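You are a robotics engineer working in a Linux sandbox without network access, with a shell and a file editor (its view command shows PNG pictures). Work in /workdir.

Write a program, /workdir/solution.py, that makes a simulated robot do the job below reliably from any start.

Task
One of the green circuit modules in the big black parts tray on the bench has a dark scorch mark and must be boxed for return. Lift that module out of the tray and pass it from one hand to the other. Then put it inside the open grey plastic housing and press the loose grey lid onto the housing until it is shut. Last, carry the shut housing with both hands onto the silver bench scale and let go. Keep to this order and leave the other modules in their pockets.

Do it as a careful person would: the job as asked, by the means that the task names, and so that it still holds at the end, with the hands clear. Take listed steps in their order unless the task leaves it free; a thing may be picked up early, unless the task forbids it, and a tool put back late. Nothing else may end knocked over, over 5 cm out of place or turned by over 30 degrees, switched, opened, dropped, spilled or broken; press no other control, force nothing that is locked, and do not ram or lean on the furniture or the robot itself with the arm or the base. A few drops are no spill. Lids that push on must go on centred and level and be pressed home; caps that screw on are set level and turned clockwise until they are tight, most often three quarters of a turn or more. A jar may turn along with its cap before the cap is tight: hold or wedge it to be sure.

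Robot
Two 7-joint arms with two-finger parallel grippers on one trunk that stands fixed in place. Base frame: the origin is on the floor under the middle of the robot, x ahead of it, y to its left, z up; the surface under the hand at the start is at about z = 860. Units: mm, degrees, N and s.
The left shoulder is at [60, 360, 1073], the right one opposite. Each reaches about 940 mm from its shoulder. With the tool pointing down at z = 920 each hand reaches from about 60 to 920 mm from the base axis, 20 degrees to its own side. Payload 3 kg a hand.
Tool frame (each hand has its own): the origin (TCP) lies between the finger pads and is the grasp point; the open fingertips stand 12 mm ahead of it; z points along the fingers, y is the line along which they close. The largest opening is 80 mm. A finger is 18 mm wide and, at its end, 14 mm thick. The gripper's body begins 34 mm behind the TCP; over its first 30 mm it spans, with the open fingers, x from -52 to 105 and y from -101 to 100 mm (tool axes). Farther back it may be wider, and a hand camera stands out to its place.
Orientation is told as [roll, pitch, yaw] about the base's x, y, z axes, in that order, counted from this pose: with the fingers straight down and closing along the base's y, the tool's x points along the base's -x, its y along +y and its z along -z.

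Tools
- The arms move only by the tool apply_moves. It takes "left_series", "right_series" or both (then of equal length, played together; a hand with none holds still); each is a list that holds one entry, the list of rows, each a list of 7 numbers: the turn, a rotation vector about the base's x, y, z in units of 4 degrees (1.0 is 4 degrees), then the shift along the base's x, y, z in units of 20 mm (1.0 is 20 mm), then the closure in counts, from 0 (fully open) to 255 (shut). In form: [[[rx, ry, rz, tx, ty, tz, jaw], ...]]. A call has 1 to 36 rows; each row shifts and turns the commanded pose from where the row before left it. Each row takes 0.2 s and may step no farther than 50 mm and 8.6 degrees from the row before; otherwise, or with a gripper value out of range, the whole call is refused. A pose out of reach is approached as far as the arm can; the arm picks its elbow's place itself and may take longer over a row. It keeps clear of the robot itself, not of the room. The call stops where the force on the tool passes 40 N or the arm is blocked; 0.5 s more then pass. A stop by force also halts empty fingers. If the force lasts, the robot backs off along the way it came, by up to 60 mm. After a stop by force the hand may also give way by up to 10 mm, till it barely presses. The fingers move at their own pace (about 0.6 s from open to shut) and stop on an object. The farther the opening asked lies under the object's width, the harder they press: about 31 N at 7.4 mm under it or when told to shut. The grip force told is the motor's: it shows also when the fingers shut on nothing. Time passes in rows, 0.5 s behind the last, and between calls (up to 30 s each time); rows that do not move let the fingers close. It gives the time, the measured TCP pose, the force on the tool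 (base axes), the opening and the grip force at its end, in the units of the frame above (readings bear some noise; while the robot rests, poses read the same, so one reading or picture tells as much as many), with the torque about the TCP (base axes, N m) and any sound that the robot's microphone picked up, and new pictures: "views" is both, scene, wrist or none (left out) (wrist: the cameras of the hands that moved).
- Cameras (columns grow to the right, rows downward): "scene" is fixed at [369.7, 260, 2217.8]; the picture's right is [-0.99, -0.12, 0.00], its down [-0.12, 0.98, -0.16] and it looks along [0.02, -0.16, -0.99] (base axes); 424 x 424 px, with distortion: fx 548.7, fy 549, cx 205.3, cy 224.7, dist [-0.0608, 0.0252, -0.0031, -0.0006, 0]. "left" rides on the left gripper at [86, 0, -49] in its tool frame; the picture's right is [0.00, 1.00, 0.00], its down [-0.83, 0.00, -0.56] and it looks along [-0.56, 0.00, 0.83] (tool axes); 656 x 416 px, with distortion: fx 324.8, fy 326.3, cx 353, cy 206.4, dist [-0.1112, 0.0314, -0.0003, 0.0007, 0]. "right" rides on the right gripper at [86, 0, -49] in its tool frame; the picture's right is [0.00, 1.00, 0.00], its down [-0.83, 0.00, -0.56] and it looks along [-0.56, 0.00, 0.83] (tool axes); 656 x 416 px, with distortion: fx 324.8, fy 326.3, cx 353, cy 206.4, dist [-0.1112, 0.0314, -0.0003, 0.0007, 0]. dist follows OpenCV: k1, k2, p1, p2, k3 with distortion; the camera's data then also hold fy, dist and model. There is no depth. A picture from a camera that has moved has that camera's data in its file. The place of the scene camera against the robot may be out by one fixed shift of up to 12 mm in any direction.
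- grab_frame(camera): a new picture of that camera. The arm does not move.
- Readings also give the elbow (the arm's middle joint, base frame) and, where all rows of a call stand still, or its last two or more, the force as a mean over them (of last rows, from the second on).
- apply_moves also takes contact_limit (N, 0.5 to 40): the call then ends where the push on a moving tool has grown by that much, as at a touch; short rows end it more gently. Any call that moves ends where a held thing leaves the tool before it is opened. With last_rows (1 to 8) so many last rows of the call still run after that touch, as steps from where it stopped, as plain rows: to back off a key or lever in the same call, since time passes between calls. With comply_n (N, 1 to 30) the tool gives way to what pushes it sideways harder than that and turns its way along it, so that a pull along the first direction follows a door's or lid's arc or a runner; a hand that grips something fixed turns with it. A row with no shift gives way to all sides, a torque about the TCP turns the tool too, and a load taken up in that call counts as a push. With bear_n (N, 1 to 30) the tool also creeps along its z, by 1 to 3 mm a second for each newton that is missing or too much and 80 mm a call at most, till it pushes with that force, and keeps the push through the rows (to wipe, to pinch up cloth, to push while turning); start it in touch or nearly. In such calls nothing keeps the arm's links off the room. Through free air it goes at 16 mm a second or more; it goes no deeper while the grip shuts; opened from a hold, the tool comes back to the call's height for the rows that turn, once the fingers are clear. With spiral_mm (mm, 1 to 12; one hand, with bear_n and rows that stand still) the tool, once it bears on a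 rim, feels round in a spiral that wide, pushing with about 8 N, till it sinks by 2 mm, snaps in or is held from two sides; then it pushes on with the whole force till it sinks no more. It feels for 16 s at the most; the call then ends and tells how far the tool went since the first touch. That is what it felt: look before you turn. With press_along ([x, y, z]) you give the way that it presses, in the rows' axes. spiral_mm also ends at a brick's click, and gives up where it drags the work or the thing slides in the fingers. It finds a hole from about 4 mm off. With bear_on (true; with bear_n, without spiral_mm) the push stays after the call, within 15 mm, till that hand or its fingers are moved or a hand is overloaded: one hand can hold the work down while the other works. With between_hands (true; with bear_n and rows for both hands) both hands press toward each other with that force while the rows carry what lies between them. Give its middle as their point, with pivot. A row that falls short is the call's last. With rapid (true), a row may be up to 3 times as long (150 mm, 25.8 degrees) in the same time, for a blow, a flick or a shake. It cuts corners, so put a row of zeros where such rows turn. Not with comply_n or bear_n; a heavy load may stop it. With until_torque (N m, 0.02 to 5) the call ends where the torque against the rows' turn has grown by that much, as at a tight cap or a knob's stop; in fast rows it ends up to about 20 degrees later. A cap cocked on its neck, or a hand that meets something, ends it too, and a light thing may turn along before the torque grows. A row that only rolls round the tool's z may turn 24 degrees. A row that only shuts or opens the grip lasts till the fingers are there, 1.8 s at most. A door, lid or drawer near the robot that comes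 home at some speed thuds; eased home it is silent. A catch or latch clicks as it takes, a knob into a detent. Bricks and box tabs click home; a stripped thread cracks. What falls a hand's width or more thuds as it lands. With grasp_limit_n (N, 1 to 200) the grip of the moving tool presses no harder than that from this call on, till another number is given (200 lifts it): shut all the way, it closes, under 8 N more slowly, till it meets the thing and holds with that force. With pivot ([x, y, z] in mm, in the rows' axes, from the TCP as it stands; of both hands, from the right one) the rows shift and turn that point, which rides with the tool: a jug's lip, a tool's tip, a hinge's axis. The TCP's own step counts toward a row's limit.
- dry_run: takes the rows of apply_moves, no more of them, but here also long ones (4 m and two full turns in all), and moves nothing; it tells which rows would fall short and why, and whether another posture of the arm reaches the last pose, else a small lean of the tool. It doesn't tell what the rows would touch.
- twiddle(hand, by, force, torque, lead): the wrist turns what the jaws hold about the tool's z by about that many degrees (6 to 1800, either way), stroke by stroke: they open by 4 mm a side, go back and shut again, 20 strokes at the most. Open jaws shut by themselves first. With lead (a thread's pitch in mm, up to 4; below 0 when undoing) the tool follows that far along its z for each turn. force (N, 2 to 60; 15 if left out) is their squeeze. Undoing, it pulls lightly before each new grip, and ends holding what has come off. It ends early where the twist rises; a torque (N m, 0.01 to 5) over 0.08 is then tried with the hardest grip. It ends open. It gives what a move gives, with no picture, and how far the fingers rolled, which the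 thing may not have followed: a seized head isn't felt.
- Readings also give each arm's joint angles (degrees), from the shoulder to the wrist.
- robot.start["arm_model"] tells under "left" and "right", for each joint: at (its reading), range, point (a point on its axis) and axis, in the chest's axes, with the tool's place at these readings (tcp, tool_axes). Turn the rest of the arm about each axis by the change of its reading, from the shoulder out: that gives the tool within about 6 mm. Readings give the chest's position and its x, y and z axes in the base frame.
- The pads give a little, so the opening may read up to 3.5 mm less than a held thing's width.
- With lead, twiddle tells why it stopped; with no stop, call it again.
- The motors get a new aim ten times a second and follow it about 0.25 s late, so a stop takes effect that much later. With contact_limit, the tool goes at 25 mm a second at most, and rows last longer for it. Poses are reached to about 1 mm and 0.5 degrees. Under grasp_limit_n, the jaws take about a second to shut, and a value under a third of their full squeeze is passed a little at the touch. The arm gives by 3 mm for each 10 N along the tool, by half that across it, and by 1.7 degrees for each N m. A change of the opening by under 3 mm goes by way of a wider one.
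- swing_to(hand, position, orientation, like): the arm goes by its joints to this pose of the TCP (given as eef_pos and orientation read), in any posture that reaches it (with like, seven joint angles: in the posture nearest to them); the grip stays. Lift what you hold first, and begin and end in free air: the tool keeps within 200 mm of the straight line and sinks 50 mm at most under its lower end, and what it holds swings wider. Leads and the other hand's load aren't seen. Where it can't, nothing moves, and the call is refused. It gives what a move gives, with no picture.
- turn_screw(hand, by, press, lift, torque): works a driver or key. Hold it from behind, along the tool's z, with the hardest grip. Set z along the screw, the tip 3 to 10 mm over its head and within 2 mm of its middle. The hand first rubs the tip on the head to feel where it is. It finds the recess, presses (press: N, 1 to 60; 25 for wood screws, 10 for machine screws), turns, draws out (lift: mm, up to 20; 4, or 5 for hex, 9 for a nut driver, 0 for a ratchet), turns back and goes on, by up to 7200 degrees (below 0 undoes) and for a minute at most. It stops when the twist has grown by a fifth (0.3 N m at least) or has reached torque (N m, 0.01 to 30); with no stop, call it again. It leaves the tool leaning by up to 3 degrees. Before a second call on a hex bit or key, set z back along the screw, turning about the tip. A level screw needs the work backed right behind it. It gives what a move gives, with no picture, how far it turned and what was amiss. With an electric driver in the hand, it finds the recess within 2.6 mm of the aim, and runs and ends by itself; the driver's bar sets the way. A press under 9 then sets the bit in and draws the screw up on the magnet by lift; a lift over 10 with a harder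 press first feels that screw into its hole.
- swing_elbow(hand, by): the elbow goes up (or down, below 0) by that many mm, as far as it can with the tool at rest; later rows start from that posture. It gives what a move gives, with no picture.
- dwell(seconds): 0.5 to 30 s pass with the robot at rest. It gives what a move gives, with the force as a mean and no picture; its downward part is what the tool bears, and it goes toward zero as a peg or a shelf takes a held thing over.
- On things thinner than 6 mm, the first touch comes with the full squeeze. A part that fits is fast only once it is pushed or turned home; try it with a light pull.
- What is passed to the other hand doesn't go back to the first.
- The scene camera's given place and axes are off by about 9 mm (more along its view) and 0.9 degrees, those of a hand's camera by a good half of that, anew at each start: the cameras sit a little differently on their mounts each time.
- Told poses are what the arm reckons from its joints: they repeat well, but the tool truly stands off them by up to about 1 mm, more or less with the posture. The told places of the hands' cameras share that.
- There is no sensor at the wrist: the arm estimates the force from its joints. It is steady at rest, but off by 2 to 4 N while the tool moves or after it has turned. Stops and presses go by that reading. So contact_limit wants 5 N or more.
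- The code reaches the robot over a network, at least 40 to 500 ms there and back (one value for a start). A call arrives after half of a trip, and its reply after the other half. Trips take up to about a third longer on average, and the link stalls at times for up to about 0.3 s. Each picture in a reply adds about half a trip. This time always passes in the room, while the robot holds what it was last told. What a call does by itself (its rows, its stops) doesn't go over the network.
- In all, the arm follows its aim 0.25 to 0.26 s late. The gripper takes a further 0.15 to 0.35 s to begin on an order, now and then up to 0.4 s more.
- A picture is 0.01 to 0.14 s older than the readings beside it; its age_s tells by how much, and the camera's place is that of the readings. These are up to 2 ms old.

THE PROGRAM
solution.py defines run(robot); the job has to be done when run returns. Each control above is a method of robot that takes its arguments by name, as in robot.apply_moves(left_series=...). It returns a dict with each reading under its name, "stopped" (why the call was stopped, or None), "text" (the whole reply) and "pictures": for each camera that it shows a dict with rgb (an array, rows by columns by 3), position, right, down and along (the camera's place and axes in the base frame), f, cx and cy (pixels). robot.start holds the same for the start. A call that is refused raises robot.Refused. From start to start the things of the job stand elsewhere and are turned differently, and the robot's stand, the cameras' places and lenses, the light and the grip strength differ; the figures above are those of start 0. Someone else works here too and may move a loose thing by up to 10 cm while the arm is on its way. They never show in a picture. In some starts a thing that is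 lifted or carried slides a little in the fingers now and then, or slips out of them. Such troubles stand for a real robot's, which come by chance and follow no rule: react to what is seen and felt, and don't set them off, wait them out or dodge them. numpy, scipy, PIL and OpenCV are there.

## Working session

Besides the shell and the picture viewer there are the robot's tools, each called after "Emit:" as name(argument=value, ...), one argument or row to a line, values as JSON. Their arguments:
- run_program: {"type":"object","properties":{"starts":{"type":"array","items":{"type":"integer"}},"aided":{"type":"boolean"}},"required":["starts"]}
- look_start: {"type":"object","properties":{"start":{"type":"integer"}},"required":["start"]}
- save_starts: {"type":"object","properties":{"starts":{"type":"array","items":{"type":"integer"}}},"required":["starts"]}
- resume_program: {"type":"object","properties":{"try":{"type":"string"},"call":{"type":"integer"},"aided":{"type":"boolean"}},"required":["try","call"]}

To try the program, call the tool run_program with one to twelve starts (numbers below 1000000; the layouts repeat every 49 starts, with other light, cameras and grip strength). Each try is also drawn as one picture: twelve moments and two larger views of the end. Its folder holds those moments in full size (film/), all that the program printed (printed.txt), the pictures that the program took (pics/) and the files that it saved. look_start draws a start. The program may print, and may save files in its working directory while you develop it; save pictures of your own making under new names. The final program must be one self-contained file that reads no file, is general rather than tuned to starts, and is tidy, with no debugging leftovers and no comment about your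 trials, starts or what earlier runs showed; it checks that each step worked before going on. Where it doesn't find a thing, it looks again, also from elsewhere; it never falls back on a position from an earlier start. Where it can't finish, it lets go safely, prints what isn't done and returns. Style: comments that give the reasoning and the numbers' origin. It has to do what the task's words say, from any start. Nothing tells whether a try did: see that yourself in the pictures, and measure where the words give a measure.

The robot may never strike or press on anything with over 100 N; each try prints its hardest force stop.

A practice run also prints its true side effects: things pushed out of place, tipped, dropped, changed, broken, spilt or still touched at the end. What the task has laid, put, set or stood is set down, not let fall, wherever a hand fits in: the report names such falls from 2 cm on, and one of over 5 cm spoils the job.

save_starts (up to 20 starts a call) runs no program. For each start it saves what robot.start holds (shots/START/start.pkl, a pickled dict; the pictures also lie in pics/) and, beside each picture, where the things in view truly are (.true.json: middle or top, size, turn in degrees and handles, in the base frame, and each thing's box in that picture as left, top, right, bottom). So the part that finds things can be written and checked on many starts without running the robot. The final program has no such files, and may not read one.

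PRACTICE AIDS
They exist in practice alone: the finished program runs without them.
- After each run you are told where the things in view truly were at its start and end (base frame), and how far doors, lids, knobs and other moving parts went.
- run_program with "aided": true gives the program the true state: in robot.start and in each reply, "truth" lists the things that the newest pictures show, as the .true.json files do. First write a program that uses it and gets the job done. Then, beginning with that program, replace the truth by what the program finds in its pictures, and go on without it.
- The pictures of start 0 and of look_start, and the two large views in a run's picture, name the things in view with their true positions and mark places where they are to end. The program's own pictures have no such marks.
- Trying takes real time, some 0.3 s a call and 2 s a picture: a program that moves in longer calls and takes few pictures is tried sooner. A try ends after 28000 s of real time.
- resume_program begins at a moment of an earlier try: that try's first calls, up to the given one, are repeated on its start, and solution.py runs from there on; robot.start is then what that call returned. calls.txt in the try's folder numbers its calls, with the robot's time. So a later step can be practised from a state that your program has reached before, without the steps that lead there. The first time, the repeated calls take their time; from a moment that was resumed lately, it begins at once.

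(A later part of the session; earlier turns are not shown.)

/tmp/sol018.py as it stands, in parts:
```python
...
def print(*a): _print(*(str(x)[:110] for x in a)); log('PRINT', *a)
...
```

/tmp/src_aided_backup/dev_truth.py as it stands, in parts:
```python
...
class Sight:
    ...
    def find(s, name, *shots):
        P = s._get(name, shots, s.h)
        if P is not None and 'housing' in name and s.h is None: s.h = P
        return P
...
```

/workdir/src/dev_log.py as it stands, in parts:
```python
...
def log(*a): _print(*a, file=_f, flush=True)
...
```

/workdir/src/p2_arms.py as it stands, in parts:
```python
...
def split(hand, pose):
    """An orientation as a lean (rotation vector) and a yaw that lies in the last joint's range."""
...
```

```bash
cd /workdir && cat tools/ev.py tools/vis.py tools/sub.py; python3 tools/ev.py '019_start115' | cut -c1-260 | head -60
```

```text
import sys,re,glob
# ev.py [-a] runs...: events of a run (-a: every measurement)
A='-a' in sys.argv; args=[a for a in sys.argv[1:] if a!='-a']
for d in [g for a in args for g in sorted(glob.glob(f'/workdir/runs/{a}'))]:
    print('==',d.split('/')[-1]); prev=''; n=''
    for l in open(d+'/log.txt'):
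        l=l.rstrip()
        if l[:1].isdigit(): n=l.split()[0]
        show='PRINT' in l or 'HEARD' in l or l.startswith(('cpu','Trace','  File')) or 'Error' in l
        if 'STOP' in l and 'press_lid' not in l: show=True
        if 'PIC' in l and '|' in l and A: show=True
        if l.startswith('    '):
            m=re.search(r'err \[(.*?)\] yaw (\S+) tilt (\S+)/(\d+)',l); q=re.search(r' q(\S+)',l)
            if A or not (m or q or 'slide None' in l or 'mounts' in l): show=True
            if m and n.isdigit() and int(n)>24:
                e=[abs(float(x)) for x in m[1].split()]
                if max(e[:2])>2.4 or e[2]>3 or abs(float(m[2]))>1.5 or abs(float(m[3])-float(m[4]))>2: show=True
            if q and float(q[1])<0.5: show=True
            l=n+l[2:]
        if show and l!=prev:
            prev=l
            l=re.sub(r' J\[.*?\]','',l); l=re.sub(r'(\d)\.0\b',r'\1',l); l=re.sub(r' +',' ',l).replace('the force on the tool changed by as much as was asked','touch').replace('box_module.','').replace('locate.look_at','loc').replace('stopped in ','')
            l=re.sub(r'; the commanded.*?( HEARD|$)',r'\1',l)
            print(l[:210])
import pickle, glob, os, sys, time, cv2, numpy as np
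for _p in ('p1_geo','p2_arms','p3_sight'): exec(open(f'/workdir/src/{_p}.py').read())
np.set_printoptions(precision=1, suppress=True, linewidth=200)
TRUE = {'module': 'scorched control module', 'housing': 'module housing', 'shut housing': 'module housing', 'lid': 'housing lid', 'scale': 'bench scale'}
DZ = {'module': -15, 'housing': -19, 'shut housing': -19, 'lid': 5, 'scale': -9}
RUNS = sorted(os.path.basename(d) for d in glob.glob('/workdir/runs/012_*')) + ['011_start0']
def meta(run):
    return [(os.path.basename(f)[:-4], pickle.load(open(f,'rb'))) for f in sorted(glob.glob(f'/workdir/runs/{run}/c[0-9]*.pkl'))]
def tool_of(m, h=None):
    h = h or m['hand']; r,p,y = m['now'][h+'_orientation']; return frame(*m['now'][h+'_eef_pos'], y,p,r) @ DOWN
def load(run, c, m=None, mount=None, wb=True):
    m = m or pickle.load(open(f'/workdir/runs/{run}/{c}.pkl','rb'))
    if mount is None:
        f=f'/workdir/runs/{run}/mount.pkl'
        mount = pickle.load(open(f,'rb'))[m['hand']] if os.path.exists(f) else np.eye(4)
    pic = dict(m['cam'], rgb=cv2.imread(f'/workdir/runs/{run}/{c}.png')[:,:,::-1])
    s = Shot(pic, tool_of(m), m['now'][m['hand']+'_gripper_width'], mount); s.rgb/=(tint(run,m['hand']) if wb else 1); s.m = m; s.tag=f'{run[4:]}/{c}'
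    return s
def true(m, name):
    for t in m['truth'] or []:
        if t['name'] == TRUE[name]: return frame(*t['centre'], t['yaw']) @ frame(z=DZ[name]), t['tilt']
    return None, None
def err(P, T, name=''):
    if name=='housing' and abs(wrap(yaw_of(P)-yaw_of(T)))>90: T = T @ frame(yaw=180)
    return untwist(inv(T) @ P)
def draw(s, items, sc=2, text='', crop=None):
    im = cv2.resize(np.clip(s.rgb[:,:,::-1],0,255).astype(np.uint8), None, fx=sc, fy=sc, interpolation=cv2.INTER_CUBIC)
    cs,_ = cv2.findContours((s.free<0.5).astype(np.uint8), cv2.RETR_LIST, cv2.CHAIN_APPROX_NONE)
    cv2.drawContours(im, [(c*sc).astype(np.int32) for c in cs], -1, (255,128,0), 1)
    for M,P,col in items:
        uv = s.project(carry(P, M.points)); k = s.sees(M.points,P,M.blocks)
        for u,v in uv[k]:
            cv2.circle(im, (int(((u+.5)*sc-.5)*16), int(((v+.5)*sc-.5)*16)), 12, col, -1, cv2.LINE_AA, 4)
    if crop:
        M,P,_=items[0]; c=(np.median(s.project(carry(P,M.points)),0)*sc).astype(int); w,h=crop
        x=int(np.clip(c[0]-w//2,0,im.shape[1]-w)); y=int(np.clip(c[1]-h//2,0,im.shape[0]-h)); im=im[y:y+h,x:x+w].copy()
    cv2.putText(im, s.tag+' '+text, (5,15), 0, 0.5, (0,0,255), 1)
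    return im
def sheet(ims, n, out):
    while len(ims)%n: ims.append(np.zeros_like(ims[0]))
    cv2.imwrite('/workdir/view/'+out, np.vstack([np.hstack(ims[i:i+n]) for i in range(0,len(ims),n)]))
def rect(s, P, z, half, res=0.25, grid=10):
    u=np.arange(-half[0],half[0],res); v=np.arange(half[1],-half[1],-res)
    X=np.stack(np.broadcast_arrays(u[None,:],v[:,None],z),-1).astype(float)
    return cv2.remap(s.rgb, s.project(carry(P,X)).astype(np.float32), None, cv2.INTER_CUBIC)[:,:,::-1]
def grid_on(im, half, res=0.25, grid=10):
    im=np.clip(im,0,255).astype(np.uint8).copy(); o=im.copy()
    for g in range(-(half[0]//grid)*grid,half[0],grid):
        i=int(round((g+half[0])/res)); cv2.line(o,(i,0),(i,im.shape[0]),(0,255,255),1); cv2.putText(im,str(g),(i,10),0,0.35,(0,0,255))
    for g in range(-(half[1]//grid)*grid,half[1],grid):
        i=int(round((half[1]-g)/res)); cv2.line(o,(0,i),(im.shape[1],i),(0,255,255),1); cv2.putText(im,str(g),(0,i),0,0.35,(0,0,255))
    return cv2.addWeighted(im,.8,o,.2,0)

_T={}
def tint(run,hand):
    if (run,hand) not in _T:
        c,m=[(c,m) for c,m in meta(run) if m['hand']==hand][0]; b=bench_colour(load(run,c,m,np.eye(4),False)); _T[run,hand]=b/b[1]
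    return _T[run,hand]

Shot.shows=lambda s,px: cv2.remap(s.free, px.astype(np.float32), None, cv2.INTER_LINEAR) > 0.99
def load2(run,c,cover=False):
    m=pickle.load(open(f'/workdir/runs/{run}/{c}.pkl','rb')); s=load(run,c,m,m['mount'],False)
    if m['cast'] is not None: s.rgb*=m['cast'][1]/m['cast']
    s.tool=tool_of(m); s.hold=m['held'][m['hand']]
    if cover and s.hold: s.cover(s.tool@inv(s.hold[1]),MODELS[s.hold[0]].blocks)
    return s
def each(pattern,where):
    for run in sorted(os.path.basename(d) for d in glob.glob('/workdir/runs/'+pattern)):
        for c,m in meta(run):
            if m['where'].endswith(where): yield run,c,m
def sub(p,*pairs):
    p='/workdir/src/'+p; s=open(p).read()
    for a,b in pairs:
        assert s.count(a)==1,(p,a,s.count(a))
        s=s.replace(a,b)
    open(p,'w').write(s)
== 019_start115
28 spot lid 8 q0.56 err [ 1. -1.6 3.2] yaw -1.3 tilt 1.3/0 cpu 12
35 furniture err: edge 4 front -3 left 20 tester -19 -4
54 in_hand module q0.49 err [ 1.9 0. -0.8] yaw -0.4 tilt 2.1/1 vs nominal [ 0.4 -0.9 -0.7 -0.9 -1.7 -0.7]
63 in_hand module side q0.32 err [0.2 0.7 0.3] yaw -0 tilt 17.8/17 vs nominal [-0.3 0.7 -2.5 -0.3 -3.5 -0.2]
90 t213 shut_lid.put_lid_on.feel 12 r [371, -79, 910] F[-1, 0, 4] w42.7 STOP row 3 (right hand): touch
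95 t224 shut_lid.press_lid.feel 13 r [377, -20, 915] F[-1, 1, 3] w0 STOP row 12 (right hand): touch HEARD snap
96 proud -0.7
99 spot lid 4 q0.60 err [-0.4 0.1 2.2] yaw -0.9 tilt 2.9/0 cpu 11
PRINT Setback: the lid is not shut
107 proud -0.5
110 spot lid 4 q0.63 err [-0.3 -0.2 2.2] yaw -0.9 tilt 2.6/0 cpu 9
PRINT Setback: the lid is not shut
113 spot lid 5 q0.62 err [-0.5 -0.1 2.4] yaw -0.9 tilt 2.8/0 cpu 10
124 t340 shut_lid.pick.set_down.feel 17 r [371, -476, 908] F[0, 0, 0] w27.4 STOP row 5 (right hand): touch
140 spot housing 0 cpu 1
142 spot housing 4 q0.35 err [ -7.2 -599.4 -109.3] yaw 89.2 tilt 0.1/1 cpu 1
144 spot housing 0 cpu 1
146 spot housing 0 cpu 1
148 spot housing 4 q0.38 err [ 30.7 158.5 -109.2] yaw -89.7 tilt 0.1/1 cpu 1
148 spot housing 0 cpu 0
150 spot housing 2 q0.33 err [-658.6 -90.9 -108.2] yaw -0.9 tilt 0.5/1 cpu 1
152 spot housing 0 cpu 1
154 spot housing 0 cpu 1
156 spot housing 4 q0.33 err [ 21. -32.8 -109.2] yaw -0.7 tilt 0.2/1 cpu 1
158 spot housing 0 cpu 1
159 t416 shut_lid.loc.travel.move 4 l [464, -328, 1024] F[-2, 2, -1] w80.1 STOP row 4 (left hand): the force on the tool passed its limit at 40 N (the readings are from after the
PRINT Setback: a move was stopped (row 4 (left hand): the force on the tool passed its limit at 40 N (the readings are from after the stop)
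162 spot housing 0 cpu 1
164 spot housing 6 q0.38 err [ 583.1 11.8 -109.9] yaw -0.2 tilt 0.4/1 cpu 1
166 spot housing 0 cpu 1
168 spot housing 0 cpu 1
170 spot housing 4 q0.37 err [ 52.3 59.8 -110.1] yaw -0.1 tilt 0.1/1 cpu 1
170 spot housing 0 cpu 0
172 spot housing 4 q0.36 err [ 759.6 65.3 -110. ] yaw -0.2 tilt 0/1 cpu 1
174 spot housing 0 cpu 1
176 spot housing 0 cpu 1
178 spot housing 0 cpu 1
PRINT Setback: the housing is nowhere to be seen
181 spot housing 0 cpu 1
183 spot housing 0 cpu 1
185 spot housing 0 cpu 1
187 spot housing 0 cpu 1
189 spot housing 0 cpu 1
PRINT Setback: the housing is nowhere to be seen
193 t496 shut_lid.pick.set_down.feel 17 r [395, -497, 908] F[0, 0, -1] w42.8 STOP row 6 (right hand): touch
208 spot housing 0 cpu 1
210 spot housing 4 q0.36 err [ 8.2 600.6 -107.9] yaw 89.3 tilt 0/0 cpu 1
212 spot housing 0 cpu 1
214 spot housing 0 cpu 1
216 spot housing 4 q0.37 err [ -30.8 -154.9 -107.1] yaw -90 tilt 0.1/0 cpu 1
216 spot housing 0 cpu 0
218 spot housing 2 q0.33 err [-660. -92.3 -107.1] yaw -1 tilt 0.5/0 cpu 1
220 spot housing 0 cpu 1
222 spot housing 0 cpu 1
224 spot housing 4 q0.39 err [ 138.1 -3.5 -106.9] yaw -0.2 tilt 0.4/0 cpu 1
224 spot housing 0 cpu 0
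PRINT Setback: the housing is nowhere to be seen
228 t576 shut_lid.pick.set_down.feel 17 r [395, -497, 909] F[-1, -1, -1] w42.8 STOP row 5 (right hand): touch
243 spot housing 0 cpu 1
```

```bash
cd /workdir && python3 tools/ev.py '019_start184' | cut -c1-230 | head -16; echo; python3 tools/ev.py '019_start179' | cut -c1-230 | head -24; echo;  python3 tools/ev.py '019_start182' | cut -c1-230 | head -24; echo; python3 tools/ev.py '019_start180' | cut -c1-230 | head -24
```

```text
== 019_start184
28 spot lid 4 q0.60 err [ 0.7 -1.2 3.1] yaw 0.3 tilt 3.5/0 cpu 14
33 spot scale 2 q0.62 err [ 2.9 -0.7 2.2] yaw 0.1 tilt 1/0 cpu 1
35 furniture err: edge 2 front -1 left 3 tester -19 -2
38 slide (array([ -6.8, -26. , 0. , 0. , 0. , -0. ]), 3.5) cpu 1
55 spot module 1 q0.66 err [-3. 0.5 7.3] yaw -0.1 tilt 1.5/0 cpu 1
68 in_hand module q0.44 err [-1.5 -1.1 -0. ] yaw 0.1 tilt 1.9/1 vs nominal [-0.2 -3.4 -1.7 -0.1 -1.7 -0.5]
104 t317 shut_lid.put_lid_on.feel 12 r [463, -12, 910] F[0, 0, 0] w42.9 STOP row 6 (right hand): touch
109 t330 shut_lid.press_lid.feel 13 r [458, 45, 916] F[0, 0, -1] w0 STOP row 11 (right hand): touch HEARD snap
110 proud 0.4
113 spot lid 8 q0.59 err [ 0.3 -1. 2.8] yaw 0.7 tilt 3.4/0 cpu 9
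PRINT Setback: the lid is not shut
116 spot lid 8 q0.59 err [ 0.4 -1.2 3.2] yaw 0.7 tilt 3.5/0 cpu 11
118 spot lid 7 q0.58 err [ 0.6 -1.1 2.8] yaw 0.7 tilt 3.1/0 cpu 10
127 t403 shut_lid.pick.set_down.feel 17 r [424, -324, 910] F[-2, -2, -1] w42.6 STOP row 5 (right hand): touch
143 spot housing 0 cpu 1

== 019_start179
36 furniture err: edge 6 front 1 left 1 tester -15 -3
39 slide (array([ 21.2, 16.4, 0. , 0. , 0. , -30. ]), 3.5) cpu 1
56 spot module 5 q0.59 err [ 2.6 -1.1 0.4] yaw 0.4 tilt 0.2/0 cpu 29
66 t185 pass_over.travel.move 24 l [597, 118, 1021] F[0, -1, -3] w0 STOP row 11 (left hand): the held thing left the tool
PRINT Setback: a move was stopped (row 11 (left hand): the held thing left the tool
70 spot module 0 cpu 27
72 spot module 0 cpu 23
74 spot module 0 cpu 20
76 spot module 0 cpu 21
78 spot module 0 cpu 22
80 spot module 0 cpu 24
82 spot module 0 cpu 26
84 spot module 0 cpu 21
84 spot module 0 cpu 0
86 spot module 0 cpu 24
86 spot module 0 cpu 0
89 spot module 0 cpu 26
89 spot module 0 cpu 0
PRINT Setback: the module is nowhere to be seen
92 spot module 0 cpu 22
94 spot module 0 cpu 18
96 spot module 5 q0.46 err [-0.7 0.8 9.5] yaw 8.5 tilt 13.8/38 cpu 24
98 spot module 0 cpu 22

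== 019_start182
29 spot lid 1 q0.68 err [-0.1 -1.5 1.3] yaw -0.1 tilt 3.3/0 cpu 3
36 furniture err: edge 4 front -1 left 1 tester -3 -3
39 slide (array([ -0.9, -12. , 0. , 0. , 0. , -50. ]), 3.5) cpu 1
PRINT Setback: the left hand has missed the housing
53 slide (array([ 46.6, -26.7, 0. , 0. , 0. , 50. ]), 3.5) cpu 2
81 t236 pass_over.travel.move 24 l [528, 120, 1024] F[0, 0, 0] w0 STOP row 13 (left hand): the held thing left the tool
PRINT Setback: a move was stopped (row 13 (left hand): the held thing left the tool
85 spot module 0 cpu 26
87 spot module 0 cpu 23
89 spot module 0 cpu 20
91 spot module 0 cpu 21
93 spot module 0 cpu 21
95 spot module 0 cpu 26
97 spot module 0 cpu 23
99 spot module 0 cpu 26
101 spot module 0 cpu 26
103 spot module 0 cpu 23
105 spot module 0 cpu 25
107 spot module 0 cpu 25
107 spot module 0 cpu 0
PRINT Setback: the module is nowhere to be seen
110 spot module 0 cpu 23
112 spot module 2 q0.36 err [-407. 132.2 8.4] yaw 97 tilt 0.4/170 cpu 22

== 019_start180
35 furniture err: edge 2 front 2 left -1 tester -1 -1
38 slide (array([-10.5, -24.7, 0. , 0. , 0. , -40. ]), 3.5) cpu 1
55 spot module 1 q0.65 err [-3.3 -2.2 12.9] yaw 0.7 tilt 6.7/0 cpu 4
106 t304 shut_lid.put_lid_on.feel 11 r [389, 214, 909] F[0, 0, 1] w42.8 STOP row 5 (right hand): touch
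111 t316 shut_lid.press_lid.feel 13 r [401, 157, 916] F[0, 1, 1] w0 STOP row 11 (right hand): touch HEARD snap
112 proud -0.1
134 t382 weigh.carry_over.bear 14 l [428, 594, 926] F[-2, 7, 1] w23.5 r [367, 438, 920] F[-4, -6, -2] w14.6 STOP row 13 (left hand): the arm was blocked (arm near the other arm)
135 t383 weigh.carry_over.bear 36 l [430, 596, 927] F[0, 5, 0] w22.1 r [367, 435, 918] F[-3, -4, -1] w6.5 STOP row 1 (left hand): the arm was blocked (arm near the other arm)
136 t384 weigh.carry_over.feel 16 l [430, 599, 929] F[0, 2, 0] w17.7 r [366, 434, 917] F[0, -3, 1] w0 STOP row 1 (left hand): the arm was blocked
137 t387 weigh.carry_over.jaws 6 l [430, 598, 929] F[1, 1, 0] w53.7 r [366, 435, 918] F[1, -2, 1] w54.1 HEARD click
PRINT Setback: the housing does not stand on the scale
cpu 66.278924157
```

```bash
cd /workdir && rm -f view/*.png; sed -n '/^5[5-9] /,/^71 /p' runs/019_start179/log.txt | cut -c1-250; echo; sed -n '/^7[0-9] /,/^86 /p' runs/019_start182/log.txt | cut -c1-250; python3 - <<'E'
import cv2,numpy as np,glob
a=[cv2.imread(f) for f in ['runs/019_start179/c070.png','runs/019_start179/c096.png','runs/019_start182/c085.png','runs/019_start182/c087.png']]
cv2.imwrite('view/a.png',np.vstack([np.hstack(a[:2]),np.hstack(a[2:])]))
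E
ls runs/019_start179 | grep -v '^c[0-9]'
```

```text
55 t136 box_module.pick.take_up.locate.hunches.look_at.travel.move 10 l [608, 153, 1193] F[1, 0, 0] w79.7 J[-15, 2, 37, 99, -3, 75, 22]  
56 PIC left box_module.pick.take_up.locate.hunches.look_at  
    spot module 5 q0.59 err [ 2.6 -1.1  0.4] yaw 0.4 tilt 0.2/0 cpu 29
57 t168 box_module.pick.take_up.locate.look_at.travel.move 7 l [728, 183, 1052] F[-2, 1, -1] w79.7 J[-8, 42, 31, 63, -6, 92, 49]  
58 PIC left box_module.pick.take_up.locate.look_at  
    spot module 1 q0.68 err [0.5 0.  2.3] yaw -0.1 tilt 0.1/0 cpu 1
59 t171 box_module.pick.take_up.grasp.jaws 6 l [728, 183, 1052] F[-2, 2, 0] w30.2 J[-8, 42, 31, 63, -6, 92, 49]  
60 t173 box_module.pick.take_up.grasp.travel.move 9 l [670, 213, 1008] F[1, 0, -1] w30.2 J[-19, 14, 34, 117, -18, 39, 26]  
61 PIC left box_module.pick.take_up.grasp  
    track module q0.64 err [ 0.3 -0.2  1.6] yaw 0.1 tilt 0.1/0 moved [-0.3 -0.1 -0.7  0.2  0.1  0.2]
62 t175 box_module.pick.take_up.grasp.move 5 l [669, 213, 970] F[1, -1, 0] w30.2 J[-17, 17, 32, 119, -21, 34, 29]  
63 t178 box_module.pick.take_up.grasp.feel 13 l [669, 213, 942] F[0, 0, 0] w30.2 J[-15, 20, 30, 119, -25, 32, 32]  
64 t180 box_module.pick.take_up.grasp.shut_on.jaws 6 l [669, 213, 943] F[0, 1, 0] w15.4 J[-15, 20, 30, 119, -25, 32, 32]  
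65 t183 box_module.pick.take_up.move 5 l [669, 213, 967] F[0, 0, -3] w15.4 J[-16, 17, 31, 119, -22, 34, 30]  
66 t185 box_module.pass_over.travel.move 24 l [597, 118, 1021] F[0, -1, -3] w0.0 J[-22, 8, 46, 122, -6, 43, -10] STOP stopped in row 11 (left hand): the held thing left the tool; the commanded pose is now the measured one 
PRINT Setback: a move was stopped (stopped in row 11 (left hand): the held thing left the tool; the commanded pose is now the measured one)
67 t187 start_over.back_off 1 l [598, 119, 1023] F[-1, 0, -2] w0.0 J[-22, 8, 46, 122, -6, 43, -10] r [419, -500, 1113] F[1, 1, 1] w79.9 J[-19, -30, -2, 142, -1, 68, -20]  
68 t189 box_module.pick.take_up.locate.look_at.jaws 6 l [598, 119, 1023] F[0, 0, -2] w79.9 J[-22, 8, 46, 122, -6, 43, -10]  
69 t193 box_module.pick.take_up.locate.look_at.travel.move 15 l [646, 98, 1045] F[-2, 3, -3] w79.9 J[-8, 38, 34, 75, 7, 93, 54]  
70 PIC left box_module.pick.take_up.locate.look_at  | module ([669.0, 140.0, 948.0], -29.0, 38) 
    spot module 0 cpu 27
71 t223 box_module.pick.take_up.locate.hunches.look_at.travel.move 13 l [446, 177, 1216] F[0, 1, -2] w79.9 J[-18, -21, 37, 113, 9, 96, -20]  

70 t211 box_module.pick.take_up.locate.hunches.look_at.travel.move 11 l [701, 182, 1217] F[1, 0, -1] w79.7 J[15, 32, 6, 49, -12, 107, -47]  
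71 PIC left box_module.pick.take_up.locate.hunches.look_at  
    spot module 1 q0.65 err [-0.3  1.8  1.8] yaw -0.2 tilt 0.1/0 cpu 1
72 t216 box_module.pick.take_up.locate.look_at.travel.move 12 l [712, 165, 1055] F[-2, 0, 2] w79.7 J[15, 41, 0, 58, 5, 99, 15]  
73 PIC left box_module.pick.take_up.locate.look_at  
    spot module 1 q0.67 err [-0.2  1.5  1.4] yaw -0.2 tilt 0.3/0 cpu 0
74 t220 box_module.pick.take_up.grasp.jaws 6 l [713, 164, 1054] F[-2, -1, 1] w29.6 J[15, 41, 0, 58, 5, 99, 15]  
75 t222 box_module.pick.take_up.grasp.travel.move 5 l [653, 207, 1006] F[-3, -3, 1] w29.6 J[17, 9, -2, 121, -5, 36, 19]  
76 PIC left box_module.pick.take_up.grasp  
    track module q0.64 err [-0.5  1.9  0.4] yaw 0.0 tilt 0.4/0 moved [-0.5  0.5 -1.   0.4  0.5  0.3]
77 t224 box_module.pick.take_up.grasp.move 5 l [653, 207, 970] F[-2, -1, 0] w29.6 J[18, 13, -3, 122, -7, 32, 20]  
78 t228 box_module.pick.take_up.grasp.feel 13 l [653, 206, 941] F[1, -1, -1] w29.6 J[18, 15, -3, 123, -6, 28, 20]  
79 t230 box_module.pick.take_up.grasp.shut_on.jaws 6 l [653, 206, 941] F[0, -1, -1] w15.5 J[18, 15, -3, 123, -6, 28, 20]  
80 t232 box_module.pick.take_up.move 5 l [652, 206, 966] F[1, -1, -2] w15.5 J[18, 13, -3, 122, -6, 32, 20]  
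81 t236 box_module.pass_over.travel.move 24 l [528, 120, 1024] F[0, 0, 0] w0.0 J[21, -4, 5, 134, 7, 42, -29] STOP stopped in row 13 (left hand): the held thing left the tool; the commanded pose is now the measured one 
PRINT Setback: a move was stopped (stopped in row 13 (left hand): the held thing left the tool; the commanded pose is now the measured one)
82 t237 start_over.back_off 1 l [528, 120, 1024] F[0, -1, 0] w0.0 J[21, -4, 5, 134, 7, 42, -29] r [421, -501, 1114] F[1, -1, 1] w80.0 J[-19, -30, -2, 142, -1, 68, -20]  
83 t240 box_module.pick.take_up.locate.look_at.jaws 6 l [528, 120, 1024] F[0, -1, 0] w80.0 J[21, -4, 5, 134, 7, 42, -29]  
84 t243 box_module.pick.take_up.locate.look_at.travel.move 13 l [575, 70, 1045] F[1, 1, 2] w80.0 J[22, 30, 3, 79, 12, 102, 25]  
85 PIC left box_module.pick.take_up.locate.look_at  | module ([540.0, 93.0, 869.0], 173.0, 170) | housing ([459.0, 197.0, 879.0], -37.0, 0) 
    spot module 0 cpu 26
86 t273 box_module.pick.take_up.locate.hunches.look_at.travel.move 16 l [448, 129, 1219] F[3, 2, -1] w80.0 J[26, -10, 11, 106, -13, 99, -44]  
calls.txt
film
film.png
log.txt
pics
printed.txt
solution.py
```

View /workdir/view/a.png

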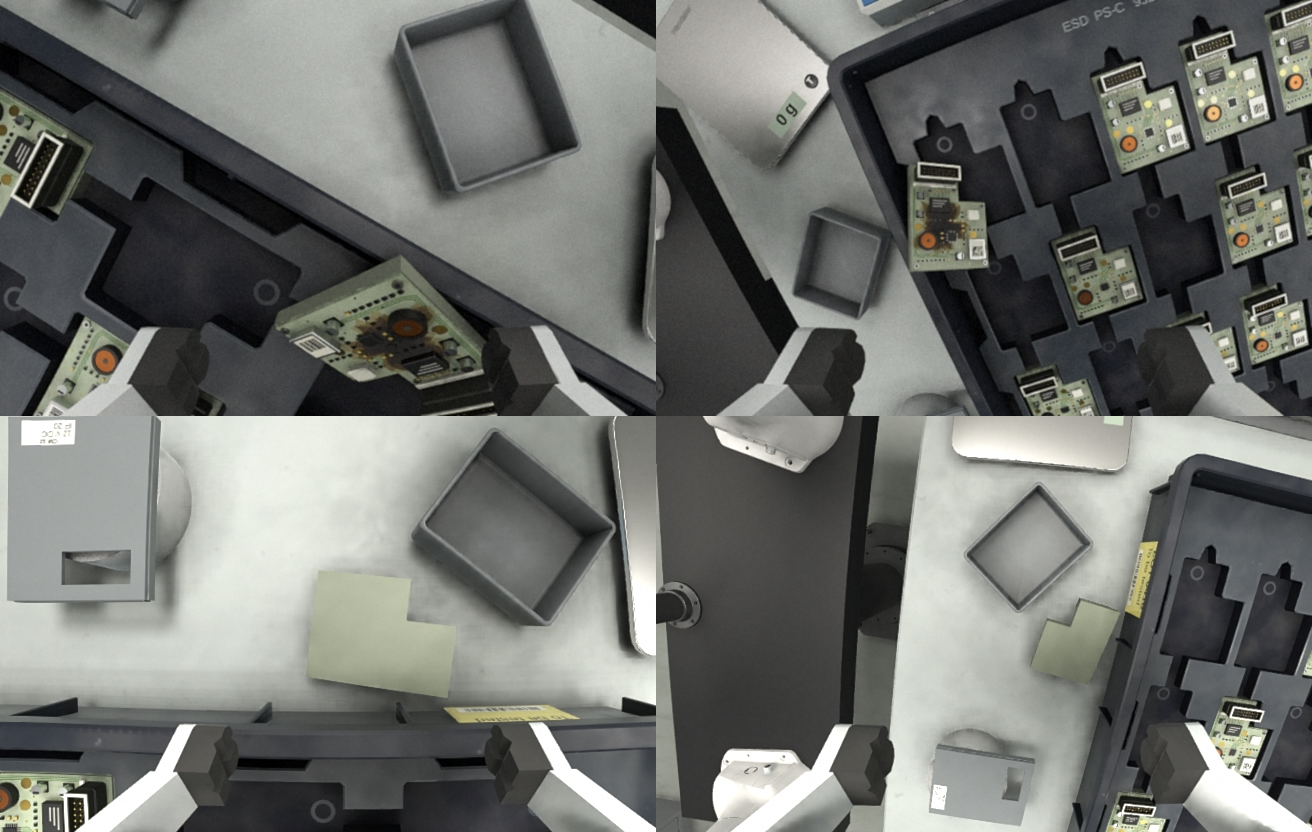

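```bash
cd /workdir && python3 - <<'E'
import glob,re
for d in sorted(glob.glob('runs/01[4789]_*')):
    L=open(d+'/log.txt').read().split('\n')
    for i,l in enumerate(L):
        if ('left the tool' in l and 'PRINT' not in l) or 'slipped out' in l or 'has shifted' in l:
            nxt=next((x for x in L[i:] if 'PIC' in x and '|' in x),'')
            print(d[5:], re.sub(r' J\[.*','',l)[:110], '=>', nxt[nxt.find('|'):][:100])
E
sed -n '/^12[0-9] /,/^150 /p' runs/019_start180/log.txt | cut -c1-330
```

```text
014_start47 PRINT Setback: the module has slipped out of the left hand => | module ([663.0, 171.0, 924.0], 0.0, 0) 
014_start47 65 t135 back_off 4 l [635, 214, 966] F[0, 2, 0] w0.0 => | module ([663.0, 171.0, 924.0], 0.0, 0) 
018_start113 209 t434 shut_lid.pick.take_up.move 5 r [492, -164, 948] F[0, 1, 0] w0.0 => | lid ([455.0, -140.0, 910.0], -97.0, 7) 
018_start113 237 t501 shut_lid.pick.take_up.move 5 r [497, -185, 946] F[-1, 0, 1] w0.0 => | lid ([472.0, -136.0, 908.0], -88.0, 8) 
018_start114 53 t141 box_module.pass_over.travel.move 20 l [566, 113, 1022] F[1, -1, -1] w0.0 => | module ([609.0, 133.0, 938.0], 0.0, 16) 
018_start114 PRINT Setback: the lid has shifted in the right hand => | lid ([369.0, -55.0, 865.0], 119.0, 0) 
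018_start115 PRINT Setback: the module has shifted in the right hand => | module ([382.0, -428.0, 875.0], -120.0, 0) 
018_start120 50 t138 box_module.pick.take_up.move 5 l [653, 96, 968] F[0, -1, -1] w0.0 => | module ([479.0, -41.0, 958.0], -90.0, 1) 
018_start123 63 t164 box_module.put_module_in.travel.move 27 r [430, -1, 1012] F[1, 2, -2] w0.0 => | module ([433.0, 1.0, 875.0], -90.0, 0) 
018_start123 PRINT Setback: the module has shifted in the right hand => | module ([527.0, -277.0, 875.0], -90.0, 0) 
018_start123 PRINT Setback: the module has shifted in the right hand => | module ([528.0, -280.0, 875.0], -90.0, 0) 
018_start123 PRINT Setback: the module has shifted in the right hand => | module ([527.0, -280.0, 875.0], -90.0, 0) 
018_start123 174 t470 box_module.locate.look_at.travel.park.move 7 r [509, -311, 927] F[-1, 0, 0] w0.0 => | module ([528.0, -281.0, 875.0], -89.0, 0) 
019_start179 66 t185 box_module.pass_over.travel.move 24 l [597, 118, 1021] F[0, -1, -3] w0.0 => | module ([669.0, 140.0, 948.0], -29.0, 38) 
019_start182 81 t236 box_module.pass_over.travel.move 24 l [528, 120, 1024] F[0, 0, 0] w0.0 => | module ([540.0, 93.0, 869.0], 173.0, 170) | housing ([459.0, 197.0, 879.0], -37.0, 0) 
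120 PIC left weigh.is_on_scale.locate.look_at  
    spot shut housing 1 q0.72 err [ 1.3 -1.9 -1. ] yaw 0.1 tilt 0.4/0 cpu 0
121 t341 weigh.is_on_scale.locate.look_at.travel.move 9 l [468, 531, 1089] F[1, -1, -1] w79.9 J[-46, 2, 28, 112, -11, 99, -16]  
122 PIC left weigh.is_on_scale.locate.look_at  
    spot scale 1 q0.70 err [ 0.6 -1.5  0.3] yaw 1.0 tilt 0.2/0 cpu 0
    slide None cpu 0
123 t345 weigh.carry_over.jaws 6 l [468, 531, 1089] F[1, 0, -1] w54.1 J[-46, 2, 28, 112, -11, 99, -16] r [420, -499, 1112] F[0, -1, -1] w54.4 J[-21, -30, 0, 142, 0, 68, -22]  
124 t346 weigh.carry_over.travel.park.move 5 l [421, 530, 1112] F[0, 0, -2] w54.1 J[-47, -30, 19, 140, 10, 68, -34]  
125 t352 weigh.carry_over.travel.move 22 r [408, 59, 962] F[-1, -2, -2] w54.4 J[29, 3, 21, 138, 40, 25, -76]  
126 t356 weigh.carry_over.move 18 l [386, 262, 971] F[-1, 0, 1] w54.1 J[-7, -31, 23, 164, 27, 47, -95]  
127 PIC left weigh.carry_over  
128 PIC right weigh.carry_over  
    track shut housing q0.61 err [ 1.  -1.5  0.4] yaw -0.2 tilt 0.3/0 moved [-0.3  0.6  1.5  0.5  0.3 -0.3]
129 t359 weigh.carry_over.move 6 l [387, 238, 930] F[0, 1, -1] w54.1 J[-4, -23, 26, 165, 30, 37, -93] r [408, 82, 929] F[0, -2, -3] w54.4 J[30, 10, 22, 135, 40, 20, -76]  
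130 t364 weigh.carry_over.feel 21 l [388, 237, 882] F[0, 1, 2] w54.1 J[-4, -12, 27, 165, 31, 26, -95] r [407, 81, 879] F[-1, -1, 2] w54.4 J[28, 18, 25, 134, 46, 13, -83]  
131 t368 weigh.carry_over.jaws 6 l [388, 239, 881] F[-2, 8, 1] w27.2 J[-4, -12, 27, 165, 31, 26, -94] r [409, 78, 879] F[-1, -9, 1] w20.7 J[29, 18, 24, 134, 45, 14, -82]  
132 t371 weigh.carry_over.bear 6 l [388, 239, 926] F[-2, 9, 2] w26.9 J[-6, -22, 28, 164, 30, 37, -93] r [409, 78, 924] F[0, -8, -1] w19.4 J[29, 11, 22, 135, 41, 19, -76]  
133 t379 weigh.carry_over.bear 36 l [419, 517, 926] F[2, 10, -1] w25.5 J[-24, -10, -1, 153, 7, 42, -142] r [376, 358, 921] F[-2, -11, -2] w16.7 J[71, 41, -5, 89, 9, 24, -8]  
134 t382 weigh.carry_over.bear 14 l [428, 594, 926] F[-2, 7, 1] w23.5 J[-27, -2, -6, 144, 5, 45, -154] r [367, 438, 920] F[-4, -6, -2] w14.6 J[75, 57, -9, 61, 6, 37, 6] STOP stopped in row 13 (left hand): the arm was blocked (arm near the other arm); the commanded pose is now the mea 
135 t383 weigh.carry_over.bear 36 l [430, 596, 927] F[0, 5, 0] w22.1 J[-27, -2, -6, 144, 5, 44, -154] r [367, 435, 918] F[-3, -4, -1] w6.5 J[75, 57, -9, 62, 6, 36, 6] STOP stopped in row 1 (left hand): the arm was blocked (arm near the other arm); the commanded pose is now the meas 
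136 t384 weigh.carry_over.feel 16 l [430, 599, 929] F[0, 2, 0] w17.7 J[-27, -2, -7, 144, 4, 44, -154] r [366, 434, 917] F[0, -3, 1] w0.0 J[75, 57, -9, 63, 6, 37, 6] STOP stopped in row 1 (left hand): the arm was blocked; the commanded pose is now the measured one 
137 t387 weigh.carry_over.jaws 6 l [430, 598, 929] F[1, 1, 0] w53.7 J[-27, -2, -7, 144, 5, 45, -154] r [366, 435, 918] F[1, -2, 1] w54.1 J[75, 57, -9, 62, 6, 37, 6]  HEARD click
138 t389 weigh.carry_over.move 8 l [430, 598, 988] F[1, 0, 0] w53.7 J[-27, -9, -7, 141, 3, 54, -153] r [367, 435, 977] F[0, -1, -2] w54.1 J[75, 52, -9, 61, 6, 43, 6]  
139 t394 weigh.carry_over.move 22 l [420, 531, 1113] F[2, -1, 0] w53.7 J[-40, -29, 13, 140, 7, 68, -32] r [418, -500, 1112] F[0, 2, 2] w54.1 J[30, -43, -42, 141, -28, 75, 4]  
140 t397 weigh.is_on_scale.locate.look_at.jaws 6 l [419, 531, 1113] F[2, -2, 0] w79.6 J[-40, -29, 13, 140, 7, 68, -32]  
141 swing_to weigh.is_on_scale.locate.look_at.travel.park.unwind time: 399.3
left_eef_pos: [419.4, 531.1, 1112.8]
left_orientation: [-0.2, 0.0, 0.0]
left_contact_force: [2.7, -2.4, 1.0]
left_ft_torque: [0.1, 0.41, 0.3]
left_gripper_width: 79.6
left_grip_force: 0.2

142 t400 weigh.is_on_scale.locate.look_at.travel.move 2 l [401, 508, 1073] F[1, -1, 2] w79.6 J[-40, -27, 17, 143, 4, 71, -27]  
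143 PIC left weigh.is_on_scale.locate.look_at  | module ([410.0, 519.0, 898.0], 32.0, 1) | housing ([410.0, 521.0, 898.0], -145.0, 1) | scale ([397.0, 533.0, 869.0], 38.0, 0) | lid ([410.0, 520.0, 915.0], 35.0, 1) 
    spot shut housing 1 q0.69 err [ 0.4 -1.2 -0.6] yaw 0.1 tilt 0.7/1 cpu 1
144 PIC left weigh.is_on_scale.scale_is_under  
    scale_is_under scale q0.65 err [ 0.  -0.9  0.3] yaw -0.2 tilt 0.5/0 moved [-0.5  0.6 -0.  -0.3 -0.5 -0.1]
PRINT Setback: the housing does not stand on the scale
145 t403 start_over.back_off 1 l [401, 508, 1074] F[0, -2, 0] w79.6 J[-40, -27, 16, 143, 4, 72, -27] r [418, -499, 1114] F[2, 1, 3] w54.1 J[-21, -31, 0, 143, 0, 68, -22]  
146 t404 weigh.is_on_scale.locate.look_at.travel.move 1 l [416, 519, 1055] F[1, -3, 2] w79.6 J[-41, -22, 17, 142, 3, 68, -26]  
147 PIC left weigh.is_on_scale.locate.look_at  
    spot shut housing 1 q0.70 err [ 0.4 -1.6 -0.1] yaw 0.1 tilt 0.6/1 cpu 1
148 PIC left weigh.is_on_scale.scale_is_under  
    scale_is_under scale q0.75 err [ 0.2 -1.5  0.4] yaw -0.2 tilt 0.3/0 moved [-0.4  0.   0.1 -0.2 -0.3 -0.2]
    slide None cpu 1
149 t409 weigh.carry_over.jaws 6 l [416, 520, 1055] F[2, -3, 1] w53.7 J[-40, -23, 17, 142, 3, 68, -26] r [418, -500, 1113] F[1, 0, 3] w54.1 J[-21, -31, 0, 143, 0, 68, -22]  
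150 t410 weigh.carry_over.travel.park.move 2 l [420, 531, 1112] F[1, -1, 1] w53.7 J[-39, -29, 12, 141, 6, 68, -31]  
```

```bash
cd /workdir && ls runs | grep -E '^01[56]'; for d in runs/015* runs/016*; do echo == $d; head -c 2500 $d/printed.txt; done; ls tools; grep -l "near the other" runs/*/log.txt
```

```text
015_start47
016_start47
== runs/015_start47
== runs/016_start47
base.py
calib.py
cam.py
ev.py
exp.py
grid.py
lay.py
mont.py
plansim.py
plantest.py
probe1.py
probe2.py
sub.py
t_cal.py
t_cand.py
t_dim.py
t_find.py
t_multi.py
t_rect.py
t_seat.py
t_sep.py
t_track.py
tab.py
vis.py
runs/014_start0/log.txt
runs/019_start180/log.txt
```

```bash
cd /workdir && for d in runs/015* runs/016*; do echo == $d; ls $d; head -c 1500 $d/solution.py; for f in $d/*.txt; do echo "-- $f"; head -c 1500 $f; done; done; grep -B3 -A6 "near the other" runs/014_start0/log.txt | cut -c1-300
```

```text
== runs/015_start47
calls.txt
film
film.png
log.txt
pics
printed.txt
solution.py
"""Box the scorched module, shut the housing and carry it onto the bench scale.

Lengths are in mm and angles in degrees. Poses are 4x4 matrices in the base frame.
"""
import itertools
import re
from collections import namedtuple

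import cv2
import numpy as np
import scipy.fft
from scipy.ndimage import gaussian_filter, gaussian_filter1d, map_coordinates
from scipy.optimize import least_squares
from scipy.spatial.transform import Rotation

LEFT, RIGHT = 'left', 'right'
HANDS = (LEFT, RIGHT)
BENCH = 860.0


class Setback(Exception):
    """A step did not go as planned; the job looks afresh and goes on from what it sees."""


# ---------------------------------------------------------------- poses

inv = np.linalg.inv
DOWN = np.diag([-1.0, 1.0, -1.0, 1.0])      # the tool at orientation [0, 0, 0]


def frame(x=0.0, y=0.0, z=0.0, yaw=0.0, pitch=0.0, roll=0.0):
    pose = np.eye(4)
    pose[:3, :3] = Rotation.from_euler('xyz', [roll, pitch, yaw], degrees=True).as_matrix()
    pose[:3, 3] = x, y, z
    return pose


def twist(step):
    """The pose of a shift and a rotation vector, six numbers."""
    pose = np.eye(4)
    pose[:3, :3] = Rotation.from_rotvec(step[3:], degrees=True).as_matrix()
    pose[:3, 3] = step[:3]
    return pose


def untwist(pose):
    return np.r_[pose[:3, 3], Rotation.from_matrix(pose[:3, :3]).as_rotvec(degrees=True)]


def apart(one, other):
    """Distance and angle between two poses."""
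    step = untwist(inv(one) @ other)
    return np.linalg.norm(step-- runs/015_start47/calls.txt
1 4.2 s apply_moves
2 4.3 s dry_run
3 4.4 s dry_run
4 4.5 s dry_run
5 4.7 s dry_run
6 4.8 s dry_run
7 4.9 s dry_run
8 5.1 s dry_run
9 5.2 s dry_run
10 5.3 s dry_run
11 5.5 s dry_run
12 5.6 s dry_run
13 5.8 s dry_run
14 5.9 s dry_run
15 6.0 s dry_run
16 6.1 s dry_run
17 6.3 s dry_run
18 6.4 s dry_run
19 6.5 s dry_run
20 6.7 s dry_run
21 6.8 s dry_run
22 6.9 s dry_run
23 7.0 s dry_run
24 7.2 s dry_run
25 7.3 s dry_run
26 7.5 s dry_run
-- runs/015_start47/log.txt
{'stopped': None, 'text': 'every row is in reach', 'every row is in reach': '', 'truth': [{'name': 'scorched control module', 'centre': [664.0, 170.0, 924.0], 'size': [86.0, 112.0, 30.0], 'yaw': 0.0, 'tilt': 0, 'foot_top_z': [909.0, 939.0]}, {'name': 'module housing', 'centre': [314.0, 228.0, 879.0], 'size': [102.0, 128.0, 38.0], 'yaw': 153.0, 'tilt': 0, 'foot_top_z': [860.0, 898.0]}, {'name': 'bench scale', 'centre': [375.0, 487.0, 869.0], 'size': [170.0, 220.0, 18.0], 'yaw': 45.0, 'tilt': 0, 'foot_top_z': [860.0, 878.0]}, {'name': 'bench scale tare button', 'centre': [475.0, 465.0, 879.0], 'handles': [[475.0, 465.0, 881.0]], 'moves': 'slides', 'axis': [0.0, 0.0, -1.0], 'now': -0.0, 'shut_open': [0.0, 2.0]}, {'name': 'tester power switch', 'centre': [595.0, 575.0, 927.0], 'handles': [[595.0, 575.0, 933.0]], 'moves': 'turns', 'axis': [0.0, 0.0, -1.0], 'pivot': [595.0, 575.0, 915.0], 'now': 0.0, 'shut_open': [0.0, 90.0]}, {'name': 'green test button', 'centre': [595.0, 417.0, 921.0], 'handles': [[595.0, 417.0, 927.0]], 'moves': 'slides', 'axis': [0.0, 0.0, -1.0], 'now': -0.0, 'shut_open': [0.0, 4.0]}, {'name': 'tester lid', 'centre': [746.0, 495.0, 963.0], 'handles': [[663.0, 495.0, 1003.0]], 'moves': 'turns', 'axis': [0.0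, 1.0, 0.0], 'pivot': [838.0, 495.0, 963.0], 'now': 0.0, 'shut_open': [0.0, 100.0]}, {'name': 'control module', 'centre': [664.0, -310.0, 924.0], 'size': [86.0, 112.0, 30.0], 'yaw': 0.0, 'tilt': 0, 'foot_top_z': [909.0, 939.0]}, {'name': 'sprung test probes',-- runs/015_start47/printed.txt
== runs/016_start47
calls.txt
dry.pkl
film
film.png
log.txt
pics
printed.txt
solution.py
"""Box the scorched module, shut the housing and carry it onto the bench scale.

Lengths are in mm and angles in degrees. Poses are 4x4 matrices in the base frame.
"""
import itertools
import re
from collections import namedtuple

import cv2
import numpy as np
import scipy.fft
from scipy.ndimage import gaussian_filter, gaussian_filter1d, map_coordinates
from scipy.optimize import least_squares
from scipy.spatial.transform import Rotation

LEFT, RIGHT = 'left', 'right'
HANDS = (LEFT, RIGHT)
BENCH = 860.0


class Setback(Exception):
    """A step did not go as planned; the job looks afresh and goes on from what it sees."""


# ---------------------------------------------------------------- poses

inv = np.linalg.inv
DOWN = np.diag([-1.0, 1.0, -1.0, 1.0])      # the tool at orientation [0, 0, 0]


def frame(x=0.0, y=0.0, z=0.0, yaw=0.0, pitch=0.0, roll=0.0):
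    pose = np.eye(4)
    pose[:3, :3] = Rotation.from_euler('xyz', [roll, pitch, yaw], degrees=True).as_matrix()
    pose[:3, 3] = x, y, z
    return pose


def twist(step):
    """The pose of a shift and a rotation vector, six numbers."""
    pose = np.eye(4)
    pose[:3, :3] = Rotation.from_rotvec(step[3:], degrees=True).as_matrix()
    pose[:3, 3] = step[:3]
    return pose


def untwist(pose):
    return np.r_[pose[:3, 3], Rotation.from_matrix(pose[:3, :3]).as_rotvec(degrees=True)]


def apart(one, other):
    """Distance and angle between two poses."""
    step = untwist(inv(one) @ other)
    return np.linalg.norm(step-- runs/016_start47/calls.txt
1 4.2 s apply_moves
2 5.3 s swing_to
3 7.9 s swing_to
4 8.0 s dry_run
5 8.1 s dry_run
6 8.3 s dry_run
7 8.4 s dry_run
8 8.5 s dry_run
9 8.7 s dry_run
10 8.8 s dry_run
11 8.9 s dry_run
12 9.1 s dry_run
13 9.2 s dry_run
14 9.3 s dry_run
15 9.5 s dry_run
16 9.6 s dry_run
17 9.7 s dry_run
18 9.8 s dry_run
19 10.0 s dry_run
20 10.1 s dry_run
21 10.2 s dry_run
22 10.4 s dry_run
23 10.5 s dry_run
24 10.7 s dry_run
25 10.8 s dry_run
26 10.9 s dry_run
27 11.1 s dry_run
28 11.2 s dry_run
29 11.4 s dry_run
30 11.5 s dry_run
31 11.6 s dry_run
32 11.8 s dry_run
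33 11.9 s dry_run
34 12.0 s dry_run
35 12.2 s dry_run
36 12.3 s dry_run
37 12.4 s dry_run
38 12.6 s dry_run
39 12.7 s dry_run
40 12.8 s dry_run
41 12.9 s dry_run
42 13.1 s dry_run
43 13.2 s dry_run
44 13.3 s dry_run
45 13.4 s dry_run
46 13.6 s dry_run
47 13.7 s dry_run
48 13.8 s dry_run
49 14.0 s dry_run
50 14.1 s dry_run
51 14.2 s dry_run
52 14.4 s dry_run
53 14.5 s dry_run
54 14.6 s dry_run
55 14.8 s dry_run
56 14.9 s dry_run
57 15.0 s dry_run
58 15.2 s dry_run
59 15.3 s dry_run
60 15.4 s dry_run
61 15.6 s dry_run
62 15.7 s dry_run
63 15.8 s dry_run
64 16.0 s dry_run
65 16.1 s dry_run
66 16.2 s dry_run
67 16.4 s dry_run
68 16.5 s dry_run
69 16.6 s dry_run
70 16.8 s dry_run
71 16.9 s dry_run
72 17.0 s dry_run
73 17.2 s dry_run
74 17.3 s dry_run
75 17.4 s dry_run
76 17.6 s dry_run
77 17.7 s dry_run
78 17.9 s dry_run
79 18.0 s dry_run
80 18.1 s dry_run
81 18.3 s dry_run
82 18.4 s dry_run
83 18.5 s dry_run
84 18.7 s dry_run
85 18.8 s-- runs/016_start47/log.txt
[-13.1, -28.7, -10.8, 140.8, -5.6, 67.6, -20.5]
[-23.3, -28.2, -1.8, 140.8, -0.9, 67.4, -24.5] 5.3 None
[14.0, -35.4, -30.1, 141.8, -18.0, 70.7, -5.2]
[-21.5, -30.2, 0.3, 142.3, 0.2, 68.0, -21.3] 7.9 None
-- runs/016_start47/printed.txt
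137 t313 weigh.carry_over.feel 21 l [464, 59, 880] F[-1, 1, 0] w54.1 J[1, 13, 35, 137, -14, 33, -56] r [413, -85, 880] F[2, 0, -1] w54.1 J[137, -17, -104, 147, -30, 30, -19]  
138 t317 weigh.carry_over.jaws 6 l [464, 61, 880] F[0, 6, -1] w27.4 J[0, 13, 35, 137, -14, 33, -56] r [412, -87, 880] F[0, -6, 2] w23.7 J[137, -17, -104, 147, -30, 31, -19]  
139 t319 weigh.carry_over.bear 6 l [464, 61, 925] F[1, 8, -3] w26.4 J[-1, 6, 38, 136, -7, 39, -61] r [412, -87, 924] F[0, -6, -3] w22.7 J[116, -18, -81, 147, -27, 38, -20]  
140 t324 weigh.carry_over.bear 24 l [444, 251, 925] F[1, 5, -2] w21.0 J[-5, -11, 22, 155, 7, 36, -91] r [392, 96, 922] F[-1, -5, -1] w17.3 J[163, -48, -102, 120, -56, 60, 12] STOP stopped in row 18 (left hand): the arm was blocked (arm near the other arm); the commanded pose is now the mea 
141 t326 weigh.carry_over.feel 19 l [445, 251, 913] F[2, 7, 1] w17.8 J[-6, -9, 23, 156, 6, 33, -91] r [391, 95, 911] F[-2, -4, -1] w14.2 J[163, -51, -103, 121, -59, 61, 14] STOP stopped in row 7 (left hand): the force on the tool changed by as much as was asked; the commanded pose now li 
142 t329 weigh.carry_over.jaws 6 l [444, 249, 914] F[0, 1, -1] w54.1 J[-6, -10, 23, 156, 6, 33, -90] r [391, 96, 912] F[-1, 1, 0] w54.1 J[163, -51, -103, 120, -59, 61, 14]  
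143 t331 weigh.carry_over.move 8 l [444, 249, 973] F[2, 1, 0] w54.1 J[-4, -18, 21, 153, 8, 44, -93] r [391, 96, 971] F[0, 2, 0] w54.1 J[159, -48, -95, 119, -53, 66, 11]  
144 t335 weigh.carry_over.move 15 l [420, 530, 1112] F[0, -2, -1] w54.1 J[-38, -29, 11, 141, 6, 67, -31] r [420, -500, 1112] F[1, 4, -3] w54.1 J[59, -72, -55, 138, -52, 97, 25]  
145 t338 weigh.is_on_scale.locate.look_at.jaws 6 l [420, 530, 1112] F[0, -1, -1] w80.0 J[-38, -29, 11, 141, 6, 67, -31]  
146 t340 weigh.is_on_scale.locate.look_at.travel.move 9 l [422, 167, 1077] F[0, 1, 0] w80.0 J[-23, -28, 44, 136, 23, 75, 8]  
```

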